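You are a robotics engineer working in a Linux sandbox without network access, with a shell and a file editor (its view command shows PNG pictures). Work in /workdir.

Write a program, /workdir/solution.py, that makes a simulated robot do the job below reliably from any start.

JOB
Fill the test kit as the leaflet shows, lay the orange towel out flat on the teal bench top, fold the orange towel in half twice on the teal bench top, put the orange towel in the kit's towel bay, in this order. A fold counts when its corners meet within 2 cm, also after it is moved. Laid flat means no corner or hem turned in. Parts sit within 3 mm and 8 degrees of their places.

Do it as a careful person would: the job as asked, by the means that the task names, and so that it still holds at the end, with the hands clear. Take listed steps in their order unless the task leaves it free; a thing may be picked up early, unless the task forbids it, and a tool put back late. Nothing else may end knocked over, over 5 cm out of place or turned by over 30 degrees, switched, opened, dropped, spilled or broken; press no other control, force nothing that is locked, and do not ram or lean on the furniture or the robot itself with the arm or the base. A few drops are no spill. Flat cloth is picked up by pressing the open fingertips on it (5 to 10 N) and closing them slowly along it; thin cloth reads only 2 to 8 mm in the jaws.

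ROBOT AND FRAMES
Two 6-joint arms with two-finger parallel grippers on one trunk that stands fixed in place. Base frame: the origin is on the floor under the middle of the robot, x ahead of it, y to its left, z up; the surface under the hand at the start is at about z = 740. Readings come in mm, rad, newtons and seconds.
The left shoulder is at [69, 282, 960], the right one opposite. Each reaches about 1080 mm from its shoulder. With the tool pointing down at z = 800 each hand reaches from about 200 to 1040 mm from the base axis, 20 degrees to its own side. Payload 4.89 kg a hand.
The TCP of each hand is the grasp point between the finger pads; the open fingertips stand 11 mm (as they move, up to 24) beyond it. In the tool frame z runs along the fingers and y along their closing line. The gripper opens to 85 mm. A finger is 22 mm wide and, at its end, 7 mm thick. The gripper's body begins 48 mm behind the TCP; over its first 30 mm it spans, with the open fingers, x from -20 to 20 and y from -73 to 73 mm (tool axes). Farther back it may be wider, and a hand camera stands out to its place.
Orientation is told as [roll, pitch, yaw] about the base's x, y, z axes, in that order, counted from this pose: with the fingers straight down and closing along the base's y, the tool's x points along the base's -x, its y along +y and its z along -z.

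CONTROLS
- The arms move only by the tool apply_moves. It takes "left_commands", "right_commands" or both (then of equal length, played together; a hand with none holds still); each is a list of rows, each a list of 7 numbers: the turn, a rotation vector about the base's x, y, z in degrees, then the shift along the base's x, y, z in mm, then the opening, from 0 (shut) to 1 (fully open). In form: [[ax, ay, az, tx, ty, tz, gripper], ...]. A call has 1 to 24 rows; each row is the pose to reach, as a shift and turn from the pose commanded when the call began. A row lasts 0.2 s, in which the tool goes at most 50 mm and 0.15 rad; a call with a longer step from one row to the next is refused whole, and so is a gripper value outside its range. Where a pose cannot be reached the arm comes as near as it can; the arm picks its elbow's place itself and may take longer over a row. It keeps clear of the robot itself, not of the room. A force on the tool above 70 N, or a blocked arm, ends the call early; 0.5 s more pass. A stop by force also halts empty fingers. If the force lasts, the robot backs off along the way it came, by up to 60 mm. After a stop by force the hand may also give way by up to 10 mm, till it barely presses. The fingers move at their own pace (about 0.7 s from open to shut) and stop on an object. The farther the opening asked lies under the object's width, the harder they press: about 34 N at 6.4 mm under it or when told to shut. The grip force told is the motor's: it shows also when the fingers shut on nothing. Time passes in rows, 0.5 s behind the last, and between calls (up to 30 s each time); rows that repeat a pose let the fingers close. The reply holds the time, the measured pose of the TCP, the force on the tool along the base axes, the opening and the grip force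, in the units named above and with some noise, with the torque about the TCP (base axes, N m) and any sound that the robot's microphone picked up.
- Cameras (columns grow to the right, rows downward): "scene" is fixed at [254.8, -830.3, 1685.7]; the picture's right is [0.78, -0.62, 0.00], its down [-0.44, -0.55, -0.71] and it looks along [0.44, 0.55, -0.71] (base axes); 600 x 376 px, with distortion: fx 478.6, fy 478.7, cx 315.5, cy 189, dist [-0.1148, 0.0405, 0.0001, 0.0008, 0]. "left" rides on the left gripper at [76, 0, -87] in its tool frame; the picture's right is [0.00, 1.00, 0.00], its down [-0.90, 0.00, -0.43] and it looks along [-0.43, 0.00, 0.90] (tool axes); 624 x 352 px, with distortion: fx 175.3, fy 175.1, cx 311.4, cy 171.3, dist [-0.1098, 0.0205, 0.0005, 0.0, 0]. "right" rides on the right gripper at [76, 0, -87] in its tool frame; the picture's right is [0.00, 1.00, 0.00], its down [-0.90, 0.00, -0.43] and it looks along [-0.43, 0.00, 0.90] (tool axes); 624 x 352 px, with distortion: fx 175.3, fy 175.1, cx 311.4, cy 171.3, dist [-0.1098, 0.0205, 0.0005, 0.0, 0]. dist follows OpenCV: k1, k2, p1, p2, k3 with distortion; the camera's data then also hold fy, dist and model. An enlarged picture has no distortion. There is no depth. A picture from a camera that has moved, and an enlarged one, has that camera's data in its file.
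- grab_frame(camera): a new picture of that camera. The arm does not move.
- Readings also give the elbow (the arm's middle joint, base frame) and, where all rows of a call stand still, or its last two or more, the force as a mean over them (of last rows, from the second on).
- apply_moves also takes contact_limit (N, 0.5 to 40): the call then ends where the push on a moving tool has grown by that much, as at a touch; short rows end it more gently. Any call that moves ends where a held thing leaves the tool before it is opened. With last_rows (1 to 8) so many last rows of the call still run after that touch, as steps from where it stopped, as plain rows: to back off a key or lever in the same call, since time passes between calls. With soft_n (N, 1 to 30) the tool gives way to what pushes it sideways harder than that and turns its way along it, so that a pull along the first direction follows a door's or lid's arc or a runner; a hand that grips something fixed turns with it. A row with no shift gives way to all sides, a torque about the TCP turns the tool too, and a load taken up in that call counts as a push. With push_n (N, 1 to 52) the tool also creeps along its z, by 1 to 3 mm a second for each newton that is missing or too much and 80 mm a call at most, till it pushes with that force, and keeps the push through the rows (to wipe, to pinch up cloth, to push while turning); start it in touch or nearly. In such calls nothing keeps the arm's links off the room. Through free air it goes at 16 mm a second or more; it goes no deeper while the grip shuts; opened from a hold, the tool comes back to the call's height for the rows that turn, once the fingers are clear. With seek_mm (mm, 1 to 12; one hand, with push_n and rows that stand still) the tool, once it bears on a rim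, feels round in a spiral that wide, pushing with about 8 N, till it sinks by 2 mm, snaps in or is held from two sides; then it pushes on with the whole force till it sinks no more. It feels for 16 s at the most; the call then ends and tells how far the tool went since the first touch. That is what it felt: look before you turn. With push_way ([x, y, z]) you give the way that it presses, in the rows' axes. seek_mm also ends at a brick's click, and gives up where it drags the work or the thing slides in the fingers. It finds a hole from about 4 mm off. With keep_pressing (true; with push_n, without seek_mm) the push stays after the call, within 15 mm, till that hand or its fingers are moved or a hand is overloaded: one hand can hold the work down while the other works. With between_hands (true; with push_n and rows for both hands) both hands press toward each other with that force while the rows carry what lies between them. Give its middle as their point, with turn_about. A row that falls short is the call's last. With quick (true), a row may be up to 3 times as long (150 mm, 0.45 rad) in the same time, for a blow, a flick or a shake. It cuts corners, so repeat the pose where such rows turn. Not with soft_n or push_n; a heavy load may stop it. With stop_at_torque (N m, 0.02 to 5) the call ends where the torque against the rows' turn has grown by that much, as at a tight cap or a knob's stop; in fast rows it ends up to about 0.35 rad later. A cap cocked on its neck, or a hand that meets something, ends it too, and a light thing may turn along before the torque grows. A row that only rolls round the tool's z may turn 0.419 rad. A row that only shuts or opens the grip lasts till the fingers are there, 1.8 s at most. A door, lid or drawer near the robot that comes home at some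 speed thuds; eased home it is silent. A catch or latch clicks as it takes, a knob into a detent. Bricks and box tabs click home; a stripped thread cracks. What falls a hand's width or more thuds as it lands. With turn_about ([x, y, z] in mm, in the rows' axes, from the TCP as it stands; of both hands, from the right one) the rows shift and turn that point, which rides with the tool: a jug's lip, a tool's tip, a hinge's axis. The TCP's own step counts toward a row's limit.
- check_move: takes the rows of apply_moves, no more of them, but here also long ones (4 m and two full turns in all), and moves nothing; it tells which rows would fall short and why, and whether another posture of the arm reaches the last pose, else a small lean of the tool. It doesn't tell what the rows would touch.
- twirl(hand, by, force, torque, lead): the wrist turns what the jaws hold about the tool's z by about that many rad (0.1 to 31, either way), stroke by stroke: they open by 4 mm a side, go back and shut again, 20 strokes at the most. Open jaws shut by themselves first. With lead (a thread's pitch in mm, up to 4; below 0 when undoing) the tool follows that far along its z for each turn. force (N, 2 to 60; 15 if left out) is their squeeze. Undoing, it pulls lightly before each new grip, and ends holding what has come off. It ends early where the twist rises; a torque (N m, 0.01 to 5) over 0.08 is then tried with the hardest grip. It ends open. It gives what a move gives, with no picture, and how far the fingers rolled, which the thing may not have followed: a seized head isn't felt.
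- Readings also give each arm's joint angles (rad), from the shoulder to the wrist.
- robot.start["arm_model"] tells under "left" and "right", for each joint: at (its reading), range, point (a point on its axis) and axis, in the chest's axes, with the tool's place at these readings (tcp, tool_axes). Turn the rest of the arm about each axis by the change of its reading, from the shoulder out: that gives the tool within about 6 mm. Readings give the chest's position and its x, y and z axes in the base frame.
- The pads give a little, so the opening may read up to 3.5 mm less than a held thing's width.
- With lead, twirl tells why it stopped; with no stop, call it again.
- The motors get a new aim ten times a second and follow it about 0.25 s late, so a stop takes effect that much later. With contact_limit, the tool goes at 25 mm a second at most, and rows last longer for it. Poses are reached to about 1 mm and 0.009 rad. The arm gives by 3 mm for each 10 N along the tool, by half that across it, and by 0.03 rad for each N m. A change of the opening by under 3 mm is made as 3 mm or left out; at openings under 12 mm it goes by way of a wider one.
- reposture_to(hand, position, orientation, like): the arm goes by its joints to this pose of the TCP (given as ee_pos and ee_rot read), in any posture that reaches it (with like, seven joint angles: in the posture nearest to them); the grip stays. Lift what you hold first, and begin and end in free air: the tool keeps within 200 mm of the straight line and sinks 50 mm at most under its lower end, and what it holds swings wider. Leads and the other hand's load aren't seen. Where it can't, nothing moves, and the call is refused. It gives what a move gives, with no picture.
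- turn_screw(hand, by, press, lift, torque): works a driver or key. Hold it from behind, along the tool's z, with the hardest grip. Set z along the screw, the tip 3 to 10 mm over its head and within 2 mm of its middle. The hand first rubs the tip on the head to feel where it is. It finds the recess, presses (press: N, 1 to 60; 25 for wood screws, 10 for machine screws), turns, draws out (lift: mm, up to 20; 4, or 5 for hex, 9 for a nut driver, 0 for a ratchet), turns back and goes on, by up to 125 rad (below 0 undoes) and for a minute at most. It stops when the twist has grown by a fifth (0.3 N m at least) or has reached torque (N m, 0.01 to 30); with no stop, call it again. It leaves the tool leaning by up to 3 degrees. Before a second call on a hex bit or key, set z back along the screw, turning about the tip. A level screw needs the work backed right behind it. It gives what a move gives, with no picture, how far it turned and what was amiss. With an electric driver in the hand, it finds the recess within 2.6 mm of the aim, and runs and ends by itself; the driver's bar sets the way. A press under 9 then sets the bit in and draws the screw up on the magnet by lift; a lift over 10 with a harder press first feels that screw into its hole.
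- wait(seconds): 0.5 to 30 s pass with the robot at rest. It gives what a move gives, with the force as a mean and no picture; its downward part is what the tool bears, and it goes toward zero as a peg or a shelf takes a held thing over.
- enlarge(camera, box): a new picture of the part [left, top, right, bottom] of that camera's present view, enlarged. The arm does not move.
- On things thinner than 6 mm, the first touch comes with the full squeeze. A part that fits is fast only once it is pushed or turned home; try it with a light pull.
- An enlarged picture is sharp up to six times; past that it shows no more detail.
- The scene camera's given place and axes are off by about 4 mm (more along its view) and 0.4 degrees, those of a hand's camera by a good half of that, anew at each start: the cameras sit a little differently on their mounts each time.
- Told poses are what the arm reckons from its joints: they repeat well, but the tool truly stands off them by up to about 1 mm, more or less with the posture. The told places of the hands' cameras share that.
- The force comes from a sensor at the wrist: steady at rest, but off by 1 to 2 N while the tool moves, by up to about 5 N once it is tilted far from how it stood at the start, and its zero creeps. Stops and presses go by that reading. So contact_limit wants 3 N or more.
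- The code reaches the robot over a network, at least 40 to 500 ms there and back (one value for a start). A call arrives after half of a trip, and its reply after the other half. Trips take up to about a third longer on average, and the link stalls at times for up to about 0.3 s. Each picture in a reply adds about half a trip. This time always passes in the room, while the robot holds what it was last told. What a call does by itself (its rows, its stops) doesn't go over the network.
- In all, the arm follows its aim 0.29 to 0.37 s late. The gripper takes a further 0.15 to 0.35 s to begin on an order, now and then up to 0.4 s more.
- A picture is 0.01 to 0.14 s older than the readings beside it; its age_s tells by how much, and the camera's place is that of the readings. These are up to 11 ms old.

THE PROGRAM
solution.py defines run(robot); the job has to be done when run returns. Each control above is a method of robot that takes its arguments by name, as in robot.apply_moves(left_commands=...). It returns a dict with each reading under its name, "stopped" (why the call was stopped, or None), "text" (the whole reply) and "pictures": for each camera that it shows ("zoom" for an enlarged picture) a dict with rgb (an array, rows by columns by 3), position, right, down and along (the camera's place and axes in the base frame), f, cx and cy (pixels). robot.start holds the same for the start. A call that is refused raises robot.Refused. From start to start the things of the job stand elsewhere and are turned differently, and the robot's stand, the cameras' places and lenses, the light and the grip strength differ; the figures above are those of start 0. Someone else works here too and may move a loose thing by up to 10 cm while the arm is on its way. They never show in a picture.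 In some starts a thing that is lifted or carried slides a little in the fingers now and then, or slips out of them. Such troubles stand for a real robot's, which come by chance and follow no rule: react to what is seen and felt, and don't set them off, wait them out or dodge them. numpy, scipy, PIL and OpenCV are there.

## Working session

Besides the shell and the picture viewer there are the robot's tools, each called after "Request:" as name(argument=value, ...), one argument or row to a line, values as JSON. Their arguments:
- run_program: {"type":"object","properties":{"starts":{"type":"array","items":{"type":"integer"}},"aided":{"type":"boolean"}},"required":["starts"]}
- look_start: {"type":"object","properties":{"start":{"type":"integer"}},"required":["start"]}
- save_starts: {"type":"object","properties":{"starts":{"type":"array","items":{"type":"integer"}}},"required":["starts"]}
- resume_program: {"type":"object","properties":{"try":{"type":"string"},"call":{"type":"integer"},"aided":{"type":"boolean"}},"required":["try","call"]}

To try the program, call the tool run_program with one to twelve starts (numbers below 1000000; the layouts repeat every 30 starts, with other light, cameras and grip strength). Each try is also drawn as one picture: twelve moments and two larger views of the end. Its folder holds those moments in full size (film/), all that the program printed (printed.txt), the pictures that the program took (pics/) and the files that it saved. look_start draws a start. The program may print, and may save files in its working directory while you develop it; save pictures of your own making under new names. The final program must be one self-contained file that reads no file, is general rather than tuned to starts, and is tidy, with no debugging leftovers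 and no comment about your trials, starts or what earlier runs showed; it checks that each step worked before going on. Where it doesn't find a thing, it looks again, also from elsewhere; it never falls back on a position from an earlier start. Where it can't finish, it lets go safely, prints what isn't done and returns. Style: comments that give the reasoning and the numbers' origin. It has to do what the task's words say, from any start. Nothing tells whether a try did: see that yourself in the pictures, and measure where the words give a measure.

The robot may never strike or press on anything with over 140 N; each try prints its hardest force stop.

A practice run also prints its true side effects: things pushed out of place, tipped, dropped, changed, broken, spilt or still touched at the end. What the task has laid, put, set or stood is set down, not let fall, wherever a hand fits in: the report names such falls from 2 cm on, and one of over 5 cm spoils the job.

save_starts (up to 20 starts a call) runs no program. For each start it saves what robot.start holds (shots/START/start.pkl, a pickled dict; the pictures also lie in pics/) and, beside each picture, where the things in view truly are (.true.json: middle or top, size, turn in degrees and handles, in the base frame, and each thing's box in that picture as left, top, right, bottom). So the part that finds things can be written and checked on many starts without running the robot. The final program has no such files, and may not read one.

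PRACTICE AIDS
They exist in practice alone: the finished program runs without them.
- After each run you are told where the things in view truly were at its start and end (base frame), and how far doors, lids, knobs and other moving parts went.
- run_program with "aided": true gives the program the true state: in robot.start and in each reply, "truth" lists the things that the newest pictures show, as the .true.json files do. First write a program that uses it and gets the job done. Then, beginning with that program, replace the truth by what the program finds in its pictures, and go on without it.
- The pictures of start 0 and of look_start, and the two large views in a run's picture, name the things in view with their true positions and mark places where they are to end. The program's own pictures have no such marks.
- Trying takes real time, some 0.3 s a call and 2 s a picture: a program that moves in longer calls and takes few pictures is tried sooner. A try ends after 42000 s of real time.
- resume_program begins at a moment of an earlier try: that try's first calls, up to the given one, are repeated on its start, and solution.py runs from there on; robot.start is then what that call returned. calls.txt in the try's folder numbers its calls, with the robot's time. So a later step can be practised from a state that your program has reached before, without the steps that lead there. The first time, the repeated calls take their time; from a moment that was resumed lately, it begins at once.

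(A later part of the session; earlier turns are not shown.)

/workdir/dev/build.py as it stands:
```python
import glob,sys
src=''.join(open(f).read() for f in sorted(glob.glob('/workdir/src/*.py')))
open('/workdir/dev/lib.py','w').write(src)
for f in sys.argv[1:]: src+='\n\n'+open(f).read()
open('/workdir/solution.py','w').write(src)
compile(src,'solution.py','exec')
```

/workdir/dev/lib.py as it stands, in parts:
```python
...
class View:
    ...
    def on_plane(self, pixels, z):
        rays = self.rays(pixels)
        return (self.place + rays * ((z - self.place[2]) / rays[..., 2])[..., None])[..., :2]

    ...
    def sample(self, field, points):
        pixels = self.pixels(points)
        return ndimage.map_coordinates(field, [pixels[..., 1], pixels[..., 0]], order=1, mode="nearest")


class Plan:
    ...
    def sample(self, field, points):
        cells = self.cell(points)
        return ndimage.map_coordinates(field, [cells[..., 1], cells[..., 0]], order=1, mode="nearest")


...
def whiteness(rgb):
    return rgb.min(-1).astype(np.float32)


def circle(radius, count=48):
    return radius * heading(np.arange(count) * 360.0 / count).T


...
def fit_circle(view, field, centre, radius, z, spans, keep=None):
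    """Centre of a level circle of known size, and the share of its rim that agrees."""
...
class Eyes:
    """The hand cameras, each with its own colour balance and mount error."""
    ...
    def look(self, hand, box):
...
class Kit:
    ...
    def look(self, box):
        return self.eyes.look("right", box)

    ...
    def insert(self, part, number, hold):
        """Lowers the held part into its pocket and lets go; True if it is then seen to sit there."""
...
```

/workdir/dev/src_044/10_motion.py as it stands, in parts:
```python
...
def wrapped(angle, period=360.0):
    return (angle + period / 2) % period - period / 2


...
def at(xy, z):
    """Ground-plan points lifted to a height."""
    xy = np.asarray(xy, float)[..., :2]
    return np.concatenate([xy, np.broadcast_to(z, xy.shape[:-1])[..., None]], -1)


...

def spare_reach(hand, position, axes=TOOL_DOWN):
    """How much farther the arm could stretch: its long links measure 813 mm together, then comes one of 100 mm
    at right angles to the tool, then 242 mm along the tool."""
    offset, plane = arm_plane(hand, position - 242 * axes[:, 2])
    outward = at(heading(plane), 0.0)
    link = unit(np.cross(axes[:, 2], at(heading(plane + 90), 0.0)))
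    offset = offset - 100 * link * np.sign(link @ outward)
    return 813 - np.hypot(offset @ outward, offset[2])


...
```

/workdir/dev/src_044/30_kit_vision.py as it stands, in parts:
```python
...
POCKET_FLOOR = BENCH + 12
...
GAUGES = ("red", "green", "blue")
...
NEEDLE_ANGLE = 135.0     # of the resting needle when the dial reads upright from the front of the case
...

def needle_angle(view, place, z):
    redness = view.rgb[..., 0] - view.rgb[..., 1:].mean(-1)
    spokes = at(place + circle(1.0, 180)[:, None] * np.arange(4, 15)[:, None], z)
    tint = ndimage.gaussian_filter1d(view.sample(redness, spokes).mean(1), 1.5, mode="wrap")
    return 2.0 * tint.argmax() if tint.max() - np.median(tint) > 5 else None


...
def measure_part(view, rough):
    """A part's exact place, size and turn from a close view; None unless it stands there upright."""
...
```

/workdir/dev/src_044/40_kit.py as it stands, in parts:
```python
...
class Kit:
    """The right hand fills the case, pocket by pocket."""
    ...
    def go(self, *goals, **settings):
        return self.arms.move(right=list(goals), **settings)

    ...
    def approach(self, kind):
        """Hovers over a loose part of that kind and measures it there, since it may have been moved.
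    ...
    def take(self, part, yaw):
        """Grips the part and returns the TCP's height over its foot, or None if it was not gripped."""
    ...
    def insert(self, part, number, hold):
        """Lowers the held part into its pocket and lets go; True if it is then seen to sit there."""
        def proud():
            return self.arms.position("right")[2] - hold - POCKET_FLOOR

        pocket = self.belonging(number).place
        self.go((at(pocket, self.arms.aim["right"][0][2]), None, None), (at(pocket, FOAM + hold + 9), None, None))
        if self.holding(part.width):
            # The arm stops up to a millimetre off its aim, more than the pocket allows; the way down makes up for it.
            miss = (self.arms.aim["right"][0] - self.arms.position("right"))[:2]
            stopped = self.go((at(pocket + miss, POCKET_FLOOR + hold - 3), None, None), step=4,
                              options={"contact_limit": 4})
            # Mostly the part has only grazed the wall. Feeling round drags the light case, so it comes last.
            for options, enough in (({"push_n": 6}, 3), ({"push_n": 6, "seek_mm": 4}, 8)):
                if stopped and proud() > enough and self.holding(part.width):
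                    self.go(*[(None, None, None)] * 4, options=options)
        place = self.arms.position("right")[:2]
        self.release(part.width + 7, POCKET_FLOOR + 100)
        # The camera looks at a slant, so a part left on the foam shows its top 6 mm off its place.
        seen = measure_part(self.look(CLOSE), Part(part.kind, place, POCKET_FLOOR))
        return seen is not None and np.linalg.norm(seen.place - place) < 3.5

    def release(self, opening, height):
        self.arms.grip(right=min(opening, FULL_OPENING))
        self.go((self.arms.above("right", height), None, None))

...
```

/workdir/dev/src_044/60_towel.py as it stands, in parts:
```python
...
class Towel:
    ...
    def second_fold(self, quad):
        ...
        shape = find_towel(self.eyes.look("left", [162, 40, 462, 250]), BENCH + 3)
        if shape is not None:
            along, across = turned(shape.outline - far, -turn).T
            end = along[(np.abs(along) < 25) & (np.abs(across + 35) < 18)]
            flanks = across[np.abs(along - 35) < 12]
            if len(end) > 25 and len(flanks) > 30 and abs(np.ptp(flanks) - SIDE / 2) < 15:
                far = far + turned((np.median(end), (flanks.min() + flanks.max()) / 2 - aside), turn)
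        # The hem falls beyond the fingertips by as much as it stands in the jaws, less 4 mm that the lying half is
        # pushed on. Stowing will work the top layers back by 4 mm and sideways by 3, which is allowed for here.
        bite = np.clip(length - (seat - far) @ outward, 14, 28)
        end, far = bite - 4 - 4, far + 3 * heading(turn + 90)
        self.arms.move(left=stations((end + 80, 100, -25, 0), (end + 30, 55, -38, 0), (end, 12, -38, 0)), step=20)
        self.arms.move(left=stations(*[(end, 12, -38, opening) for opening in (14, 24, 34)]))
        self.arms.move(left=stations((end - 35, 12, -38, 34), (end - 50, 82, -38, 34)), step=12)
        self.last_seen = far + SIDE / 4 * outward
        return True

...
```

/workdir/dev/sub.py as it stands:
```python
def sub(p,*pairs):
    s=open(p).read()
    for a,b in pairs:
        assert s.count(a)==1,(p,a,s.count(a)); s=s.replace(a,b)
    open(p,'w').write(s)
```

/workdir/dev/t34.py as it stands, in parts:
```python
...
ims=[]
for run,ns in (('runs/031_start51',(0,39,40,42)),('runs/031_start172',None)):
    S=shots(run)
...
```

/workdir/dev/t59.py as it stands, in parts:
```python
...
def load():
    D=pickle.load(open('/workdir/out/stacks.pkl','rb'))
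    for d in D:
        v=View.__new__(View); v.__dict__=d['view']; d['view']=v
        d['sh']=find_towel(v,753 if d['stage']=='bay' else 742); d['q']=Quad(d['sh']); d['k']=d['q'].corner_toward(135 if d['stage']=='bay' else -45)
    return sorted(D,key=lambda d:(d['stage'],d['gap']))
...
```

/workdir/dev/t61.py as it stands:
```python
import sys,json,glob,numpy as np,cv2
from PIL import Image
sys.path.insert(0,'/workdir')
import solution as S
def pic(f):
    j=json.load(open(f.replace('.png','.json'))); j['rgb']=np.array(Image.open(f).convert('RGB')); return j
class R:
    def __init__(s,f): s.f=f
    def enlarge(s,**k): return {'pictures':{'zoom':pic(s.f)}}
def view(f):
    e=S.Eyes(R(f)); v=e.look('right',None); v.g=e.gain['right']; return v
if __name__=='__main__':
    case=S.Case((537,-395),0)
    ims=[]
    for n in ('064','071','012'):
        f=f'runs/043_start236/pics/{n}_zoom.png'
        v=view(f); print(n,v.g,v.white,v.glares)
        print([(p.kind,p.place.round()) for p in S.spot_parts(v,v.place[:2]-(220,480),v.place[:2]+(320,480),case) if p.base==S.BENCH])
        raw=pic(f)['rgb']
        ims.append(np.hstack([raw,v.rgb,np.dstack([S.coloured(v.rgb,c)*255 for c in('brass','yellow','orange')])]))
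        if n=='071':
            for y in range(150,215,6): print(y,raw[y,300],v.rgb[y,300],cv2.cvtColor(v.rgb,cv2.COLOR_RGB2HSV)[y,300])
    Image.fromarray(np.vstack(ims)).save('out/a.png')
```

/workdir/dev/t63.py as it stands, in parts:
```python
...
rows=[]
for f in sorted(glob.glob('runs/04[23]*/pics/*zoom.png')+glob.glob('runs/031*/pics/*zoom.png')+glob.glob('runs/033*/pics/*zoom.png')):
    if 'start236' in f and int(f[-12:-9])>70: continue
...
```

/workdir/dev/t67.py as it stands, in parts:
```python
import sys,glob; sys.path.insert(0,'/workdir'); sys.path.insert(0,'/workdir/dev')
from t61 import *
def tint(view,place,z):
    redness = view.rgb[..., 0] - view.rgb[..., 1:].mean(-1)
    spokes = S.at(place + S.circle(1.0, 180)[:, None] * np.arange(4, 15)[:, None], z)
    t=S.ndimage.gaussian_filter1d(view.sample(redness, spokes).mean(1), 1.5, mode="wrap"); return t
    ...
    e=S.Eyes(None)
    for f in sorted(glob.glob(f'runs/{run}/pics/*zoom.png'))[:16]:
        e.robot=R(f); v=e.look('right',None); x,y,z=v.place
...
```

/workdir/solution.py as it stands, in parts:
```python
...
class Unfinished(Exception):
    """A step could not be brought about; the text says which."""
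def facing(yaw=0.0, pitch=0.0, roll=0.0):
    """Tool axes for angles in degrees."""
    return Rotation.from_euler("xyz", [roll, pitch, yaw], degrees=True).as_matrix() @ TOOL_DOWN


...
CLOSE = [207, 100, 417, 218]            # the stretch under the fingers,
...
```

View /workdir/out/a.png

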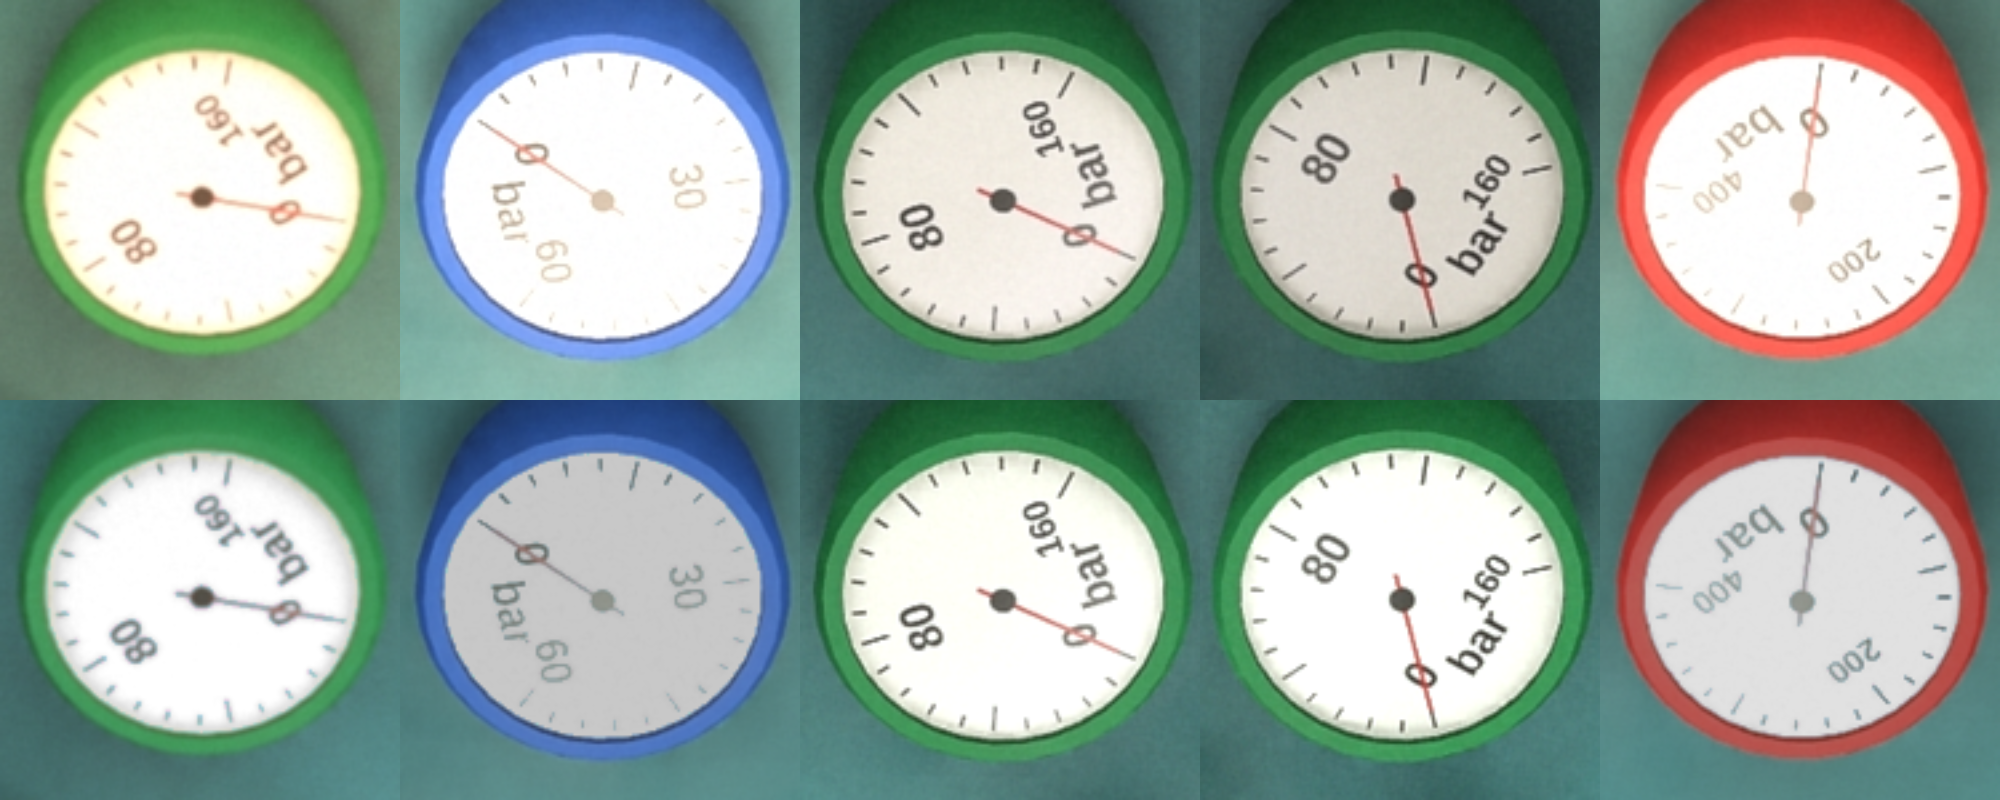

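View /workdir/out/b.png

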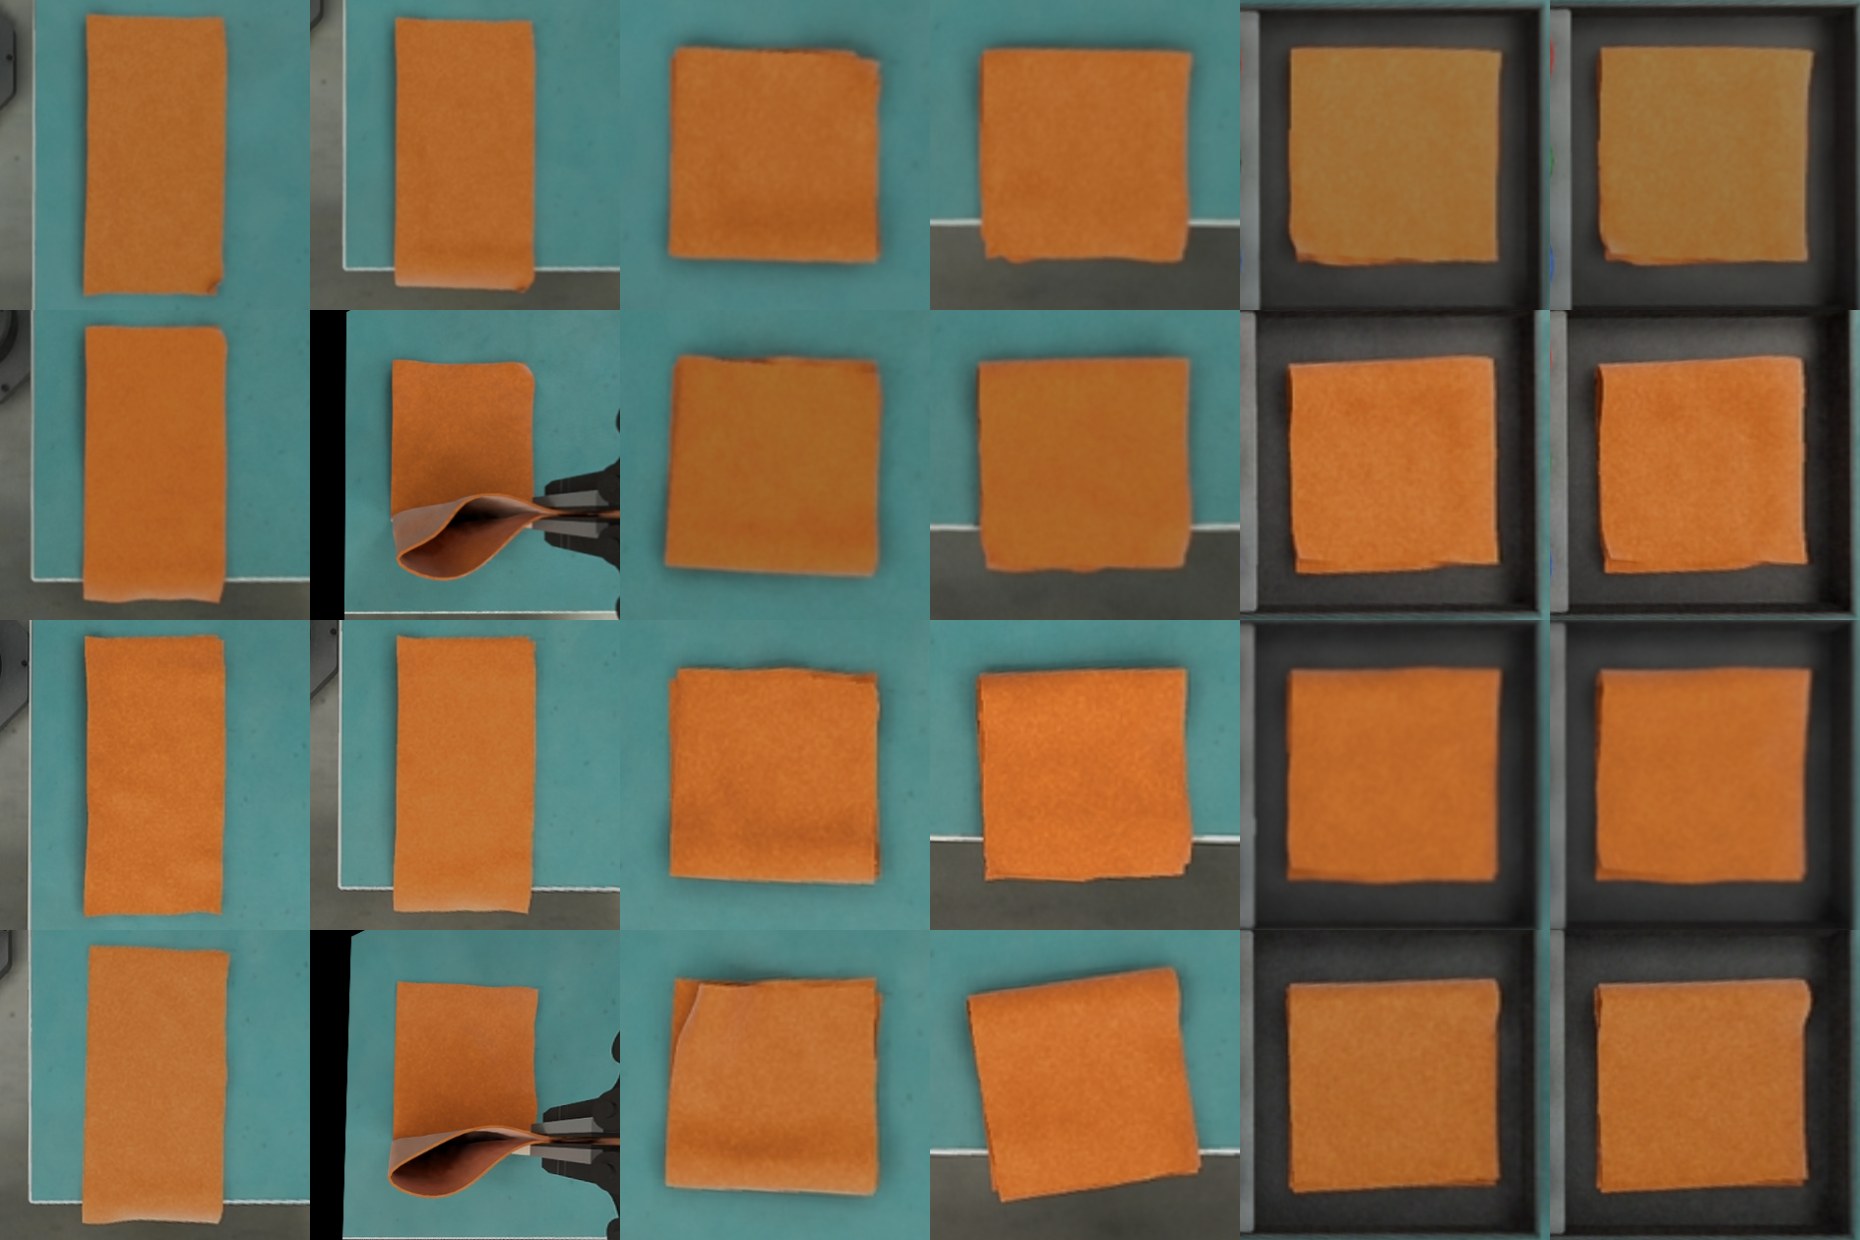

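```bash
cd /workdir; cat > dev/t68.py <<'E'
import sys,glob,re; sys.path.insert(0,'/workdir'); sys.path.insert(0,'/workdir/dev')
from t61 import *
def variants(view,place,z):
    sp=S.at(place + S.circle(1.0, 180)[:, None] * np.arange(4, 15)[:, None], z)
    red=view.sample(view.rgb[..., 0] - view.rgb[..., 1:].mean(-1),sp).mean(1)
    dark=-np.median(view.sample(view.rgb[...,1].astype(float),sp[:,:7]),1)
    g=lambda t:S.ndimage.gaussian_filter1d(t,1.5,mode='wrap')
    out=[]
    for t in(g(red),g(dark),g(red+0.3*dark)):
        k=t.argmax(); far=np.abs(S.wrapped(2.0*(np.arange(180)-k)))>16
        out.append((2.0*k,(t[far].max()-np.median(t))/(t.max()-np.median(t))))
    return out
res=[]
for d in sorted(glob.glob('runs/04[237]_*')+glob.glob('runs/033*')+['runs/031_start51','runs/031_start159']):
    s=int(re.findall(r'\d+$',d)[0]); T={}
    for cam in('scene','right','left'):
        for t in json.load(open(f'shots/{s%30}/pics/000_{cam}.true.json'))['things']:
            if 'gauge' in t['name']: T[t['name'].split()[0]]=t
    e=S.Eyes(None); done=set()
    for f in sorted(glob.glob(d+'/pics/*zoom.png'))[:14]:
        j=json.load(open(f.replace('.png','.json')))
        if not(925<j['position'][2]<940 or j['position'][2]>1150): continue
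        e.robot=R(f); v=e.look('right',None)
        for k,t in T.items():
            pl=np.array(t['centre'][:2])
            if v.place[2]<940 and k not in done and np.linalg.norm(v.on_plane([312,190],770)-pl)<25:
                c,sh=S.fit_circle(v,-S.whiteness(v.rgb),pl,21.7,769,(7,4,2))
                if sh<0.6: continue
                done.add(k); r=variants(v,c,769); res.append((d[5:],k,[S.wrapped(a-t['yaw']+135) for a,_ in r],[m for _,m in r]))
E=np.array([r[2] for r in res]); M=np.array([r[3] for r in res]); print(len(res),'max err',np.abs(E).max(0),'n>5',(np.abs(E)>5).sum(0),'worst runner-up',M.max(0).round(2))
for r in res:
    if np.abs(r[2]).max()>5 or max(r[3])>0.7: print(r[0],r[1],np.round(r[2]),np.round(r[3],2))
E
timeout 200 python3 dev/t68.py; cut -c1-60 runs/047_start255/calls.txt | sed -n 22,62p | tr '\n' ';'; sed -n 1,166p src/10_motion.py | grep -n "def \|class "; cat dev/x12.py | head -40
```

```text
144 max err [4. 7. 5.] n>5 [0 2 0] worst runner-up [0.18 0.32 0.16]
043_start236 green [2. 6. 4.] [0.06 0.03 0.05]
043_start236 blue [-3. -7. -5.] [0.02 0.32 0.1 ]
22 32.0 s enlarge;23 34.9 s apply_moves;24 35.0 s enlarge;25 36.0 s apply_moves;26 37.5 s apply_moves;27 39.3 s apply_moves;28 40.8 s apply_moves;29 43.0 s apply_moves;30 43.1 s enlarge;31 45.8 s apply_moves;32 45.9 s enlarge;33 48.6 s apply_moves;34 48.6 s enlarge;35 49.8 s apply_moves;36 51.4 s apply_moves;37 53.4 s apply_moves;38 57.4 s apply_moves;39 57.5 s enlarge;40 58.9 s apply_moves;41 60.2 s apply_moves;42 61.0 s apply_moves;43 61.1 s enlarge;44 66.3 s apply_moves;45 66.4 s enlarge;46 68.2 s apply_moves;47 69.8 s apply_moves;48 71.6 s apply_moves;49 76.1 s apply_moves;50 76.2 s enlarge;51 77.5 s apply_moves;52 79.2 s apply_moves;53 80.6 s apply_moves;54 83.7 s apply_moves;55 85.0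 s apply_moves;56 86.0 s apply_moves;57 86.1 s enlarge;58 89.0 s apply_moves;59 89.1 s enlarge;60 90.1 s apply_moves;61 91.6 s apply_moves;62 92.8 s apply_moves;18:class Unfinished(Exception):
22:def facing(yaw=0.0, pitch=0.0, roll=0.0):
27:def heading(angle):
31:def tilted(direction, angle):
36:def angle_of(vector):
40:def wrapped(angle, period=360.0):
44:def turned(points, angle):
49:def unit(vector):
53:def at(xy, z):
59:def tip_length(opening):
64:def arm_plane(hand, wrist):
71:def spare_reach(hand, position, axes=TOOL_DOWN):
81:def most_yaw(hand, point):
86:class Arms:
89:    def __init__(self, robot):
96:    def position(self, hand):
99:    def axes(self, hand):
102:    def yaw(self, hand):
105:    def width(self, hand):
108:    def move(self, step=48.0, options=None, **goals):
136:    def play(self, paths, options):
160:    def grip(self, **openings):
163:    def above(self, hand, height):
def run(robot):
    spy=hook(robot); L=layout(robot); v=L%12; spy.cap=430
    watch(Kit,'calibrate','survey','approach','take','aim_at_pocket','insert','locate_case','clear_spot','examine','set_aside','fetch','quarter_turn','stand_up','clear_case')
    # pocket number, where (case frame, None = here), lean, height of the TCP
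    PLAN={0:[(3,None,70,790)],1:[(6,None,70,790)],2:[(1,None,80,800)],3:[(5,None,70,785),(7,None,0,850)],4:[(4,(120,20),0,830),(6,(120,-30),60,815)],5:[(6,(-30,34),0,830),(2,(130,0),0,830)],
          6:[(0,(-40,30),0,830),(8,None,-65,790)],7:[(2,None,55,815),(4,None,-70,790)],8:[(4,(110,0),60,815)],9:[],10:[(6,(-65,60),25,835),(3,(-60,-30),0,830)],11:[(1,(120,20),65,830)]}[v]
    if L==21: PLAN=[]
    log('variant',v,PLAN); aim=Kit.aim_at_pocket; ev=[]
    def dropping(self,part,number,yaw,hold):
        for d in PLAN:
            if d[0]==number:
                PLAN.remove(d); _,where,lean,z=d; a=self.arms
                xy=part.place if where is None else self.case.point(where)
                self.go((a.above('right',870),None,None),(at(xy,870),facing(90),None))
                self.go((at(xy,850),tilted(90,lean)@facing(90) if lean>=0 else tilted(-90,-lean*0.65)@facing(90),None))
                self.go((at(xy,z+(0 if abs(lean)<60 else 10)),None,None),step=15,options={'contact_limit':4}); log('DROP',d)
                a.grip(right=85); self.go((at(xy,860),None,None),(at(xy,870),facing(0),0)); a.grip(right=0)
                spy.tag='drop'; self.look(WIDE)
                ev.append([(t['name'].replace('test ',''),t['foot_top_z'][0],t['tilt']) for t in spy.truth if 'test' in t['name'] and 'kit' not in t['name'] and (t['tilt']>3 or t['foot_top_z'][0] not in(740,752))])
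                break
        return aim(self,part,number,yaw,hold)
    Kit.aim_at_pocket=dropping
    def only(self): print('kit',kit_report(spy.truth))
    Towel.put_away=only
    try: real_run(spy)
    except Cap: print('cap')
    except Exception: log(traceback.format_exc()); print('ERR',traceback.format_exc()[-300:])
    print(v,'t',spy.t,*ev)
```

```bash
cd /workdir; python3 - <<'E'
import sys; sys.path.insert(0,'dev')
from sub import sub
sub('src/30_kit_vision.py',
('''def needle_angle(view, place, z):
''','''def needle_angle(view, place, z):
    """The needle is the only red line on the dial."""
'''),
('''    tint = ndimage.gaussian_filter1d(view.sample(redness, spokes).mean(1), 1.5, mode="wrap")
    return 2.0 * tint.argmax() if tint.max() - np.median(tint) > 5 else None
''','''    return 2.0 * ndimage.gaussian_filter1d(view.sample(redness, spokes).mean(1), 1.5, mode="wrap").argmax()
'''))
sub('src/40_kit.py',
('''        return seen is not None and np.linalg.norm(seen.place - place) < 3.5
''','''        seated = seen is not None and np.linalg.norm(seen.place - place) < 3.5
        if seated and part.kind in GAUGES:
            self.straighten(seen)
        return seated

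    def straighten(self, gauge):
        """Turns a gauge in its pocket until the dial reads upright. Of the 8 degrees allowed, 2 go to the reading."""
        for _ in range(4):
            turn = np.clip(wrapped(NEEDLE_ANGLE + self.case.yaw - gauge.turn), -60, 60)
            # The fingers have room beside the gauge only while they close roughly across the row.
            yaw = np.copysign(90, self.arms.yaw("right")) - turn / 2
            if abs(turn) < 6 or self.take(gauge, yaw) is None:
                return
            self.go((None, facing(yaw + turn), None))
            self.release(gauge.width + 7, POCKET_FLOOR + 100)
            gauge = measure_part(self.look(CLOSE), gauge) or gauge
'''))
sub('src/60_towel.py',
('work the top layers back by 4 mm and sideways by 3','work the top layers back by 7 mm and sideways by 3'),
('bite - 4 - 4,','bite - 4 - 7,'))
E
cat > dev/x23.py <<'E'

real_run=run
def run(robot):
    choose=Kit.choose_yaws; approach=Kit.approach; st=Kit.straighten
    def wrong(self,part,number):
        a,b=choose(self,part,number); d=(18,-75,0)[number]
        return a,(b+d if abs(b+d)<=120 else b-d)
    def stop(self,kind):
        if kind not in GAUGES: raise Unfinished('test over')
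        return approach(self,kind)
    def told(self,g):
        print(g.kind,'needle',g.turn,'yaw',round(self.arms.yaw('right'))); st(self,g)
    Kit.choose_yaws=wrong; Kit.approach=stop; Kit.straighten=told
    real_run(robot)
E
python3 dev/build.py dev/x23.py; awk 'length>120' solution.py
```

```text
(no output)
```

Request:
run_program(
  starts=[251,257],
  aided=true,
)

```text
start 251: the program ran to its end; ended at 118 s after 79 calls; force stops 0; side effects: none; picture: runs/048_start251/film.png
truly, at the start (base frame, mm): blue test gauge middle [337.0, -27.0, 755.0], turned -151.0 degrees; green test gauge middle [566.0, -119.0, 755.0], turned -114.0 degrees; red test gauge middle [481.0, 24.0, 755.0], turned 85.0 degrees; small test adapter middle [571.0, -254.0, 756.0], turned -44.0 degrees; test coupling middle [591.0, -52.0, 758.0], turned -157.0 degrees; medium test adapter middle [331.0, -148.0, 756.0], turned 15.0 degrees; test coupling middle [445.0, -95.0, 758.0], turned -14.0 degrees; large test adapter middle [515.0, -247.0, 756.0], turned 86.0 degrees; test coupling middle [495.0, -134.0, 758.0], turned -37.0 degrees; orange towel middle [402.0, 125.0, 758.0], its own corners [[458.0, 141.0, 741.0], [507.0, 86.0, 765.0], [302.0, 96.0, 741.0], [382.0, 212.0, 765.0]], 31% lying open; teal bench top top [600.0, -70.0, 740.0], turned -90.0 degrees; kit's towel bay top [522.0, -395.0, 744.0], turned -90.0 degrees; test kit leaflet middle [764.0, -44.0, 873.0], turned -93.0 degrees; test kit case middle [458.0, -395.0, 754.0], turned -90.0 degrees
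truly, at the end (base frame, mm): blue test gauge middle [388.0, -328.0, 767.0], turned -94.0 degrees; green test gauge middle [388.0, -396.0, 767.0], turned -91.0 degrees; red test gauge middle [389.0, -464.0, 767.0], turned -88.0 degrees; small test adapter middle [571.0, -254.0, 756.0], turned -44.0 degrees; test coupling middle [591.0, -52.0, 758.0], turned -157.0 degrees; medium test adapter middle [331.0, -148.0, 756.0], turned 15.0 degrees; test coupling middle [445.0, -95.0, 758.0], turned -14.0 degrees; large test adapter middle [515.0, -247.0, 756.0], turned 86.0 degrees; test coupling middle [495.0, -134.0, 758.0], turned -37.0 degrees; orange towel middle [402.0, 125.0, 758.0], its own corners [[458.0, 141.0, 741.0], [507.0, 86.0, 765.0], [302.0, 96.0, 741.0], [382.0, 212.0, 765.0]], 31% lying open; teal bench top top [600.0, -70.0, 740.0], turned -90.0 degrees; kit's towel bay top [523.0, -395.0, 744.0], turned -90.0 degrees; test kit case middle [459.0, -395.0, 754.0], turned -90.0 degrees
red needle 154.0 yaw -102
green needle 58.0 yaw -69
blue needle 132.0 yaw 6
Not done: the towel is not stowed. What stopped the work: test over.
Not done: these pockets of the kit are empty: large, medium, small, coupling, coupling, coupling.

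start 257: the program ran to its end; ended at 160 s after 95 calls; force stops 0; side effects: none; picture: runs/048_start257/film.png
truly, at the start (base frame, mm): blue test gauge middle [618.0, -99.0, 755.0], turned -22.0 degrees; green test gauge middle [466.0, -48.0, 755.0], turned -100.0 degrees; red test gauge middle [719.0, -109.0, 755.0], turned -52.0 degrees; small test adapter middle [697.0, -37.0, 756.0], turned -98.0 degrees; test coupling middle [506.0, -145.0, 758.0], turned 155.0 degrees; medium test adapter middle [667.0, 25.0, 756.0], turned 166.0 degrees; test coupling middle [553.0, 77.0, 758.0], turned 134.0 degrees; large test adapter middle [625.0, 121.0, 756.0], turned -161.0 degrees; test coupling middle [741.0, -30.0, 758.0], turned 154.0 degrees; orange towel middle [547.0, 290.0, 753.0], its own corners [[613.0, 325.0, 741.0], [653.0, 243.0, 754.0], [456.0, 255.0, 741.0], [522.0, 376.0, 749.0]], 39% lying open; teal bench top top [750.0, 30.0, 740.0], turned -90.0 degrees; kit's towel bay top [672.0, -295.0, 744.0], turned -90.0 degrees; test kit case middle [608.0, -295.0, 754.0], turned -90.0 degrees; test kit leaflet middle [927.0, -72.0, 873.0], turned -91.0 degrees
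truly, at the end (base frame, mm): blue test gauge middle [536.0, -227.0, 767.0], turned -88.0 degrees; green test gauge middle [536.0, -295.0, 767.0], turned -90.0 degrees; red test gauge middle [537.0, -363.0, 767.0], turned -91.0 degrees; small test adapter middle [697.0, -37.0, 756.0], turned -98.0 degrees; test coupling middle [506.0, -145.0, 758.0], turned 155.0 degrees; medium test adapter middle [667.0, 25.0, 756.0], turned 166.0 degrees; test coupling middle [553.0, 77.0, 758.0], turned 134.0 degrees; large test adapter middle [625.0, 121.0, 756.0], turned -161.0 degrees; test coupling middle [741.0, -30.0, 758.0], turned 154.0 degrees; orange towel middle [547.0, 290.0, 753.0], its own corners [[613.0, 325.0, 741.0], [653.0, 243.0, 754.0], [456.0, 255.0, 741.0], [522.0, 376.0, 749.0]], 39% lying open; teal bench top top [750.0, 30.0, 740.0], turned -90.0 degrees; kit's towel bay top [672.0, -295.0, 744.0], turned -90.0 degrees; test kit case middle [608.0, -295.0, 754.0], turned -90.0 degrees; test kit leaflet middle [927.0, -72.0, 873.0], turned -91.0 degrees
red needle 154.0 yaw -20
green needle 60.0 yaw -25
blue needle 136.0 yaw -116
Not done: the towel is not stowed. What stopped the work: test over.
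Not done: these pockets of the kit are empty: large, medium, small, coupling, coupling, coupling.
```

```bash
cd /workdir; python3 dev/build.py; awk 'length>120' solution.py; grep -c "real_run" solution.py; python3 dev/mock2.py | tail -3; cp solution.py dev/solution_049.py; rm -rf dev/src_049; cp -r src dev/src_049; diff dev/solution_044.py solution.py
```

```text
0
The towel lies folded in its bay.
Not done: these pockets of the kit are empty: red, green, blue, large, medium, small, coupling, coupling, coupling.
mock time 164 state 5
624a625
>     """The needle is the only red line on the dial."""
627,628c628
<     tint = ndimage.gaussian_filter1d(view.sample(redness, spokes).mean(1), 1.5, mode="wrap")
<     return 2.0 * tint.argmax() if tint.max() - np.median(tint) > 5 else None
---
>     return 2.0 * ndimage.gaussian_filter1d(view.sample(redness, spokes).mean(1), 1.5, mode="wrap").argmax()
907c907,922
<         return seen is not None and np.linalg.norm(seen.place - place) < 3.5
---
>         seated = seen is not None and np.linalg.norm(seen.place - place) < 3.5
>         if seated and part.kind in GAUGES:
>             self.straighten(seen)
>         return seated
> 
>     def straighten(self, gauge):
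>         """Turns a gauge in its pocket until the dial reads upright. Of the 8 degrees allowed, 2 go to the reading."""
>         for _ in range(4):
>             turn = np.clip(wrapped(NEEDLE_ANGLE + self.case.yaw - gauge.turn), -60, 60)
>             # The fingers have room beside the gauge only while they close roughly across the row.
>             yaw = np.copysign(90, self.arms.yaw("right")) - turn / 2
>             if abs(turn) < 6 or self.take(gauge, yaw) is None:
>                 return
>             self.go((None, facing(yaw + turn), None))
>             self.release(gauge.width + 7, POCKET_FLOOR + 100)
>             gauge = measure_part(self.look(CLOSE), gauge) or gauge
1782c1797
<         # pushed on. Stowing will work the top layers back by 4 mm and sideways by 3, which is allowed for here.
---
>         # pushed on. Stowing will work the top layers back by 7 mm and sideways by 3, which is allowed for here.
1784c1799
<         end, far = bite - 4 - 4, far + 3 * heading(turn + 90)
---
>         end, far = bite - 4 - 7, far + 3 * heading(turn + 90)
```

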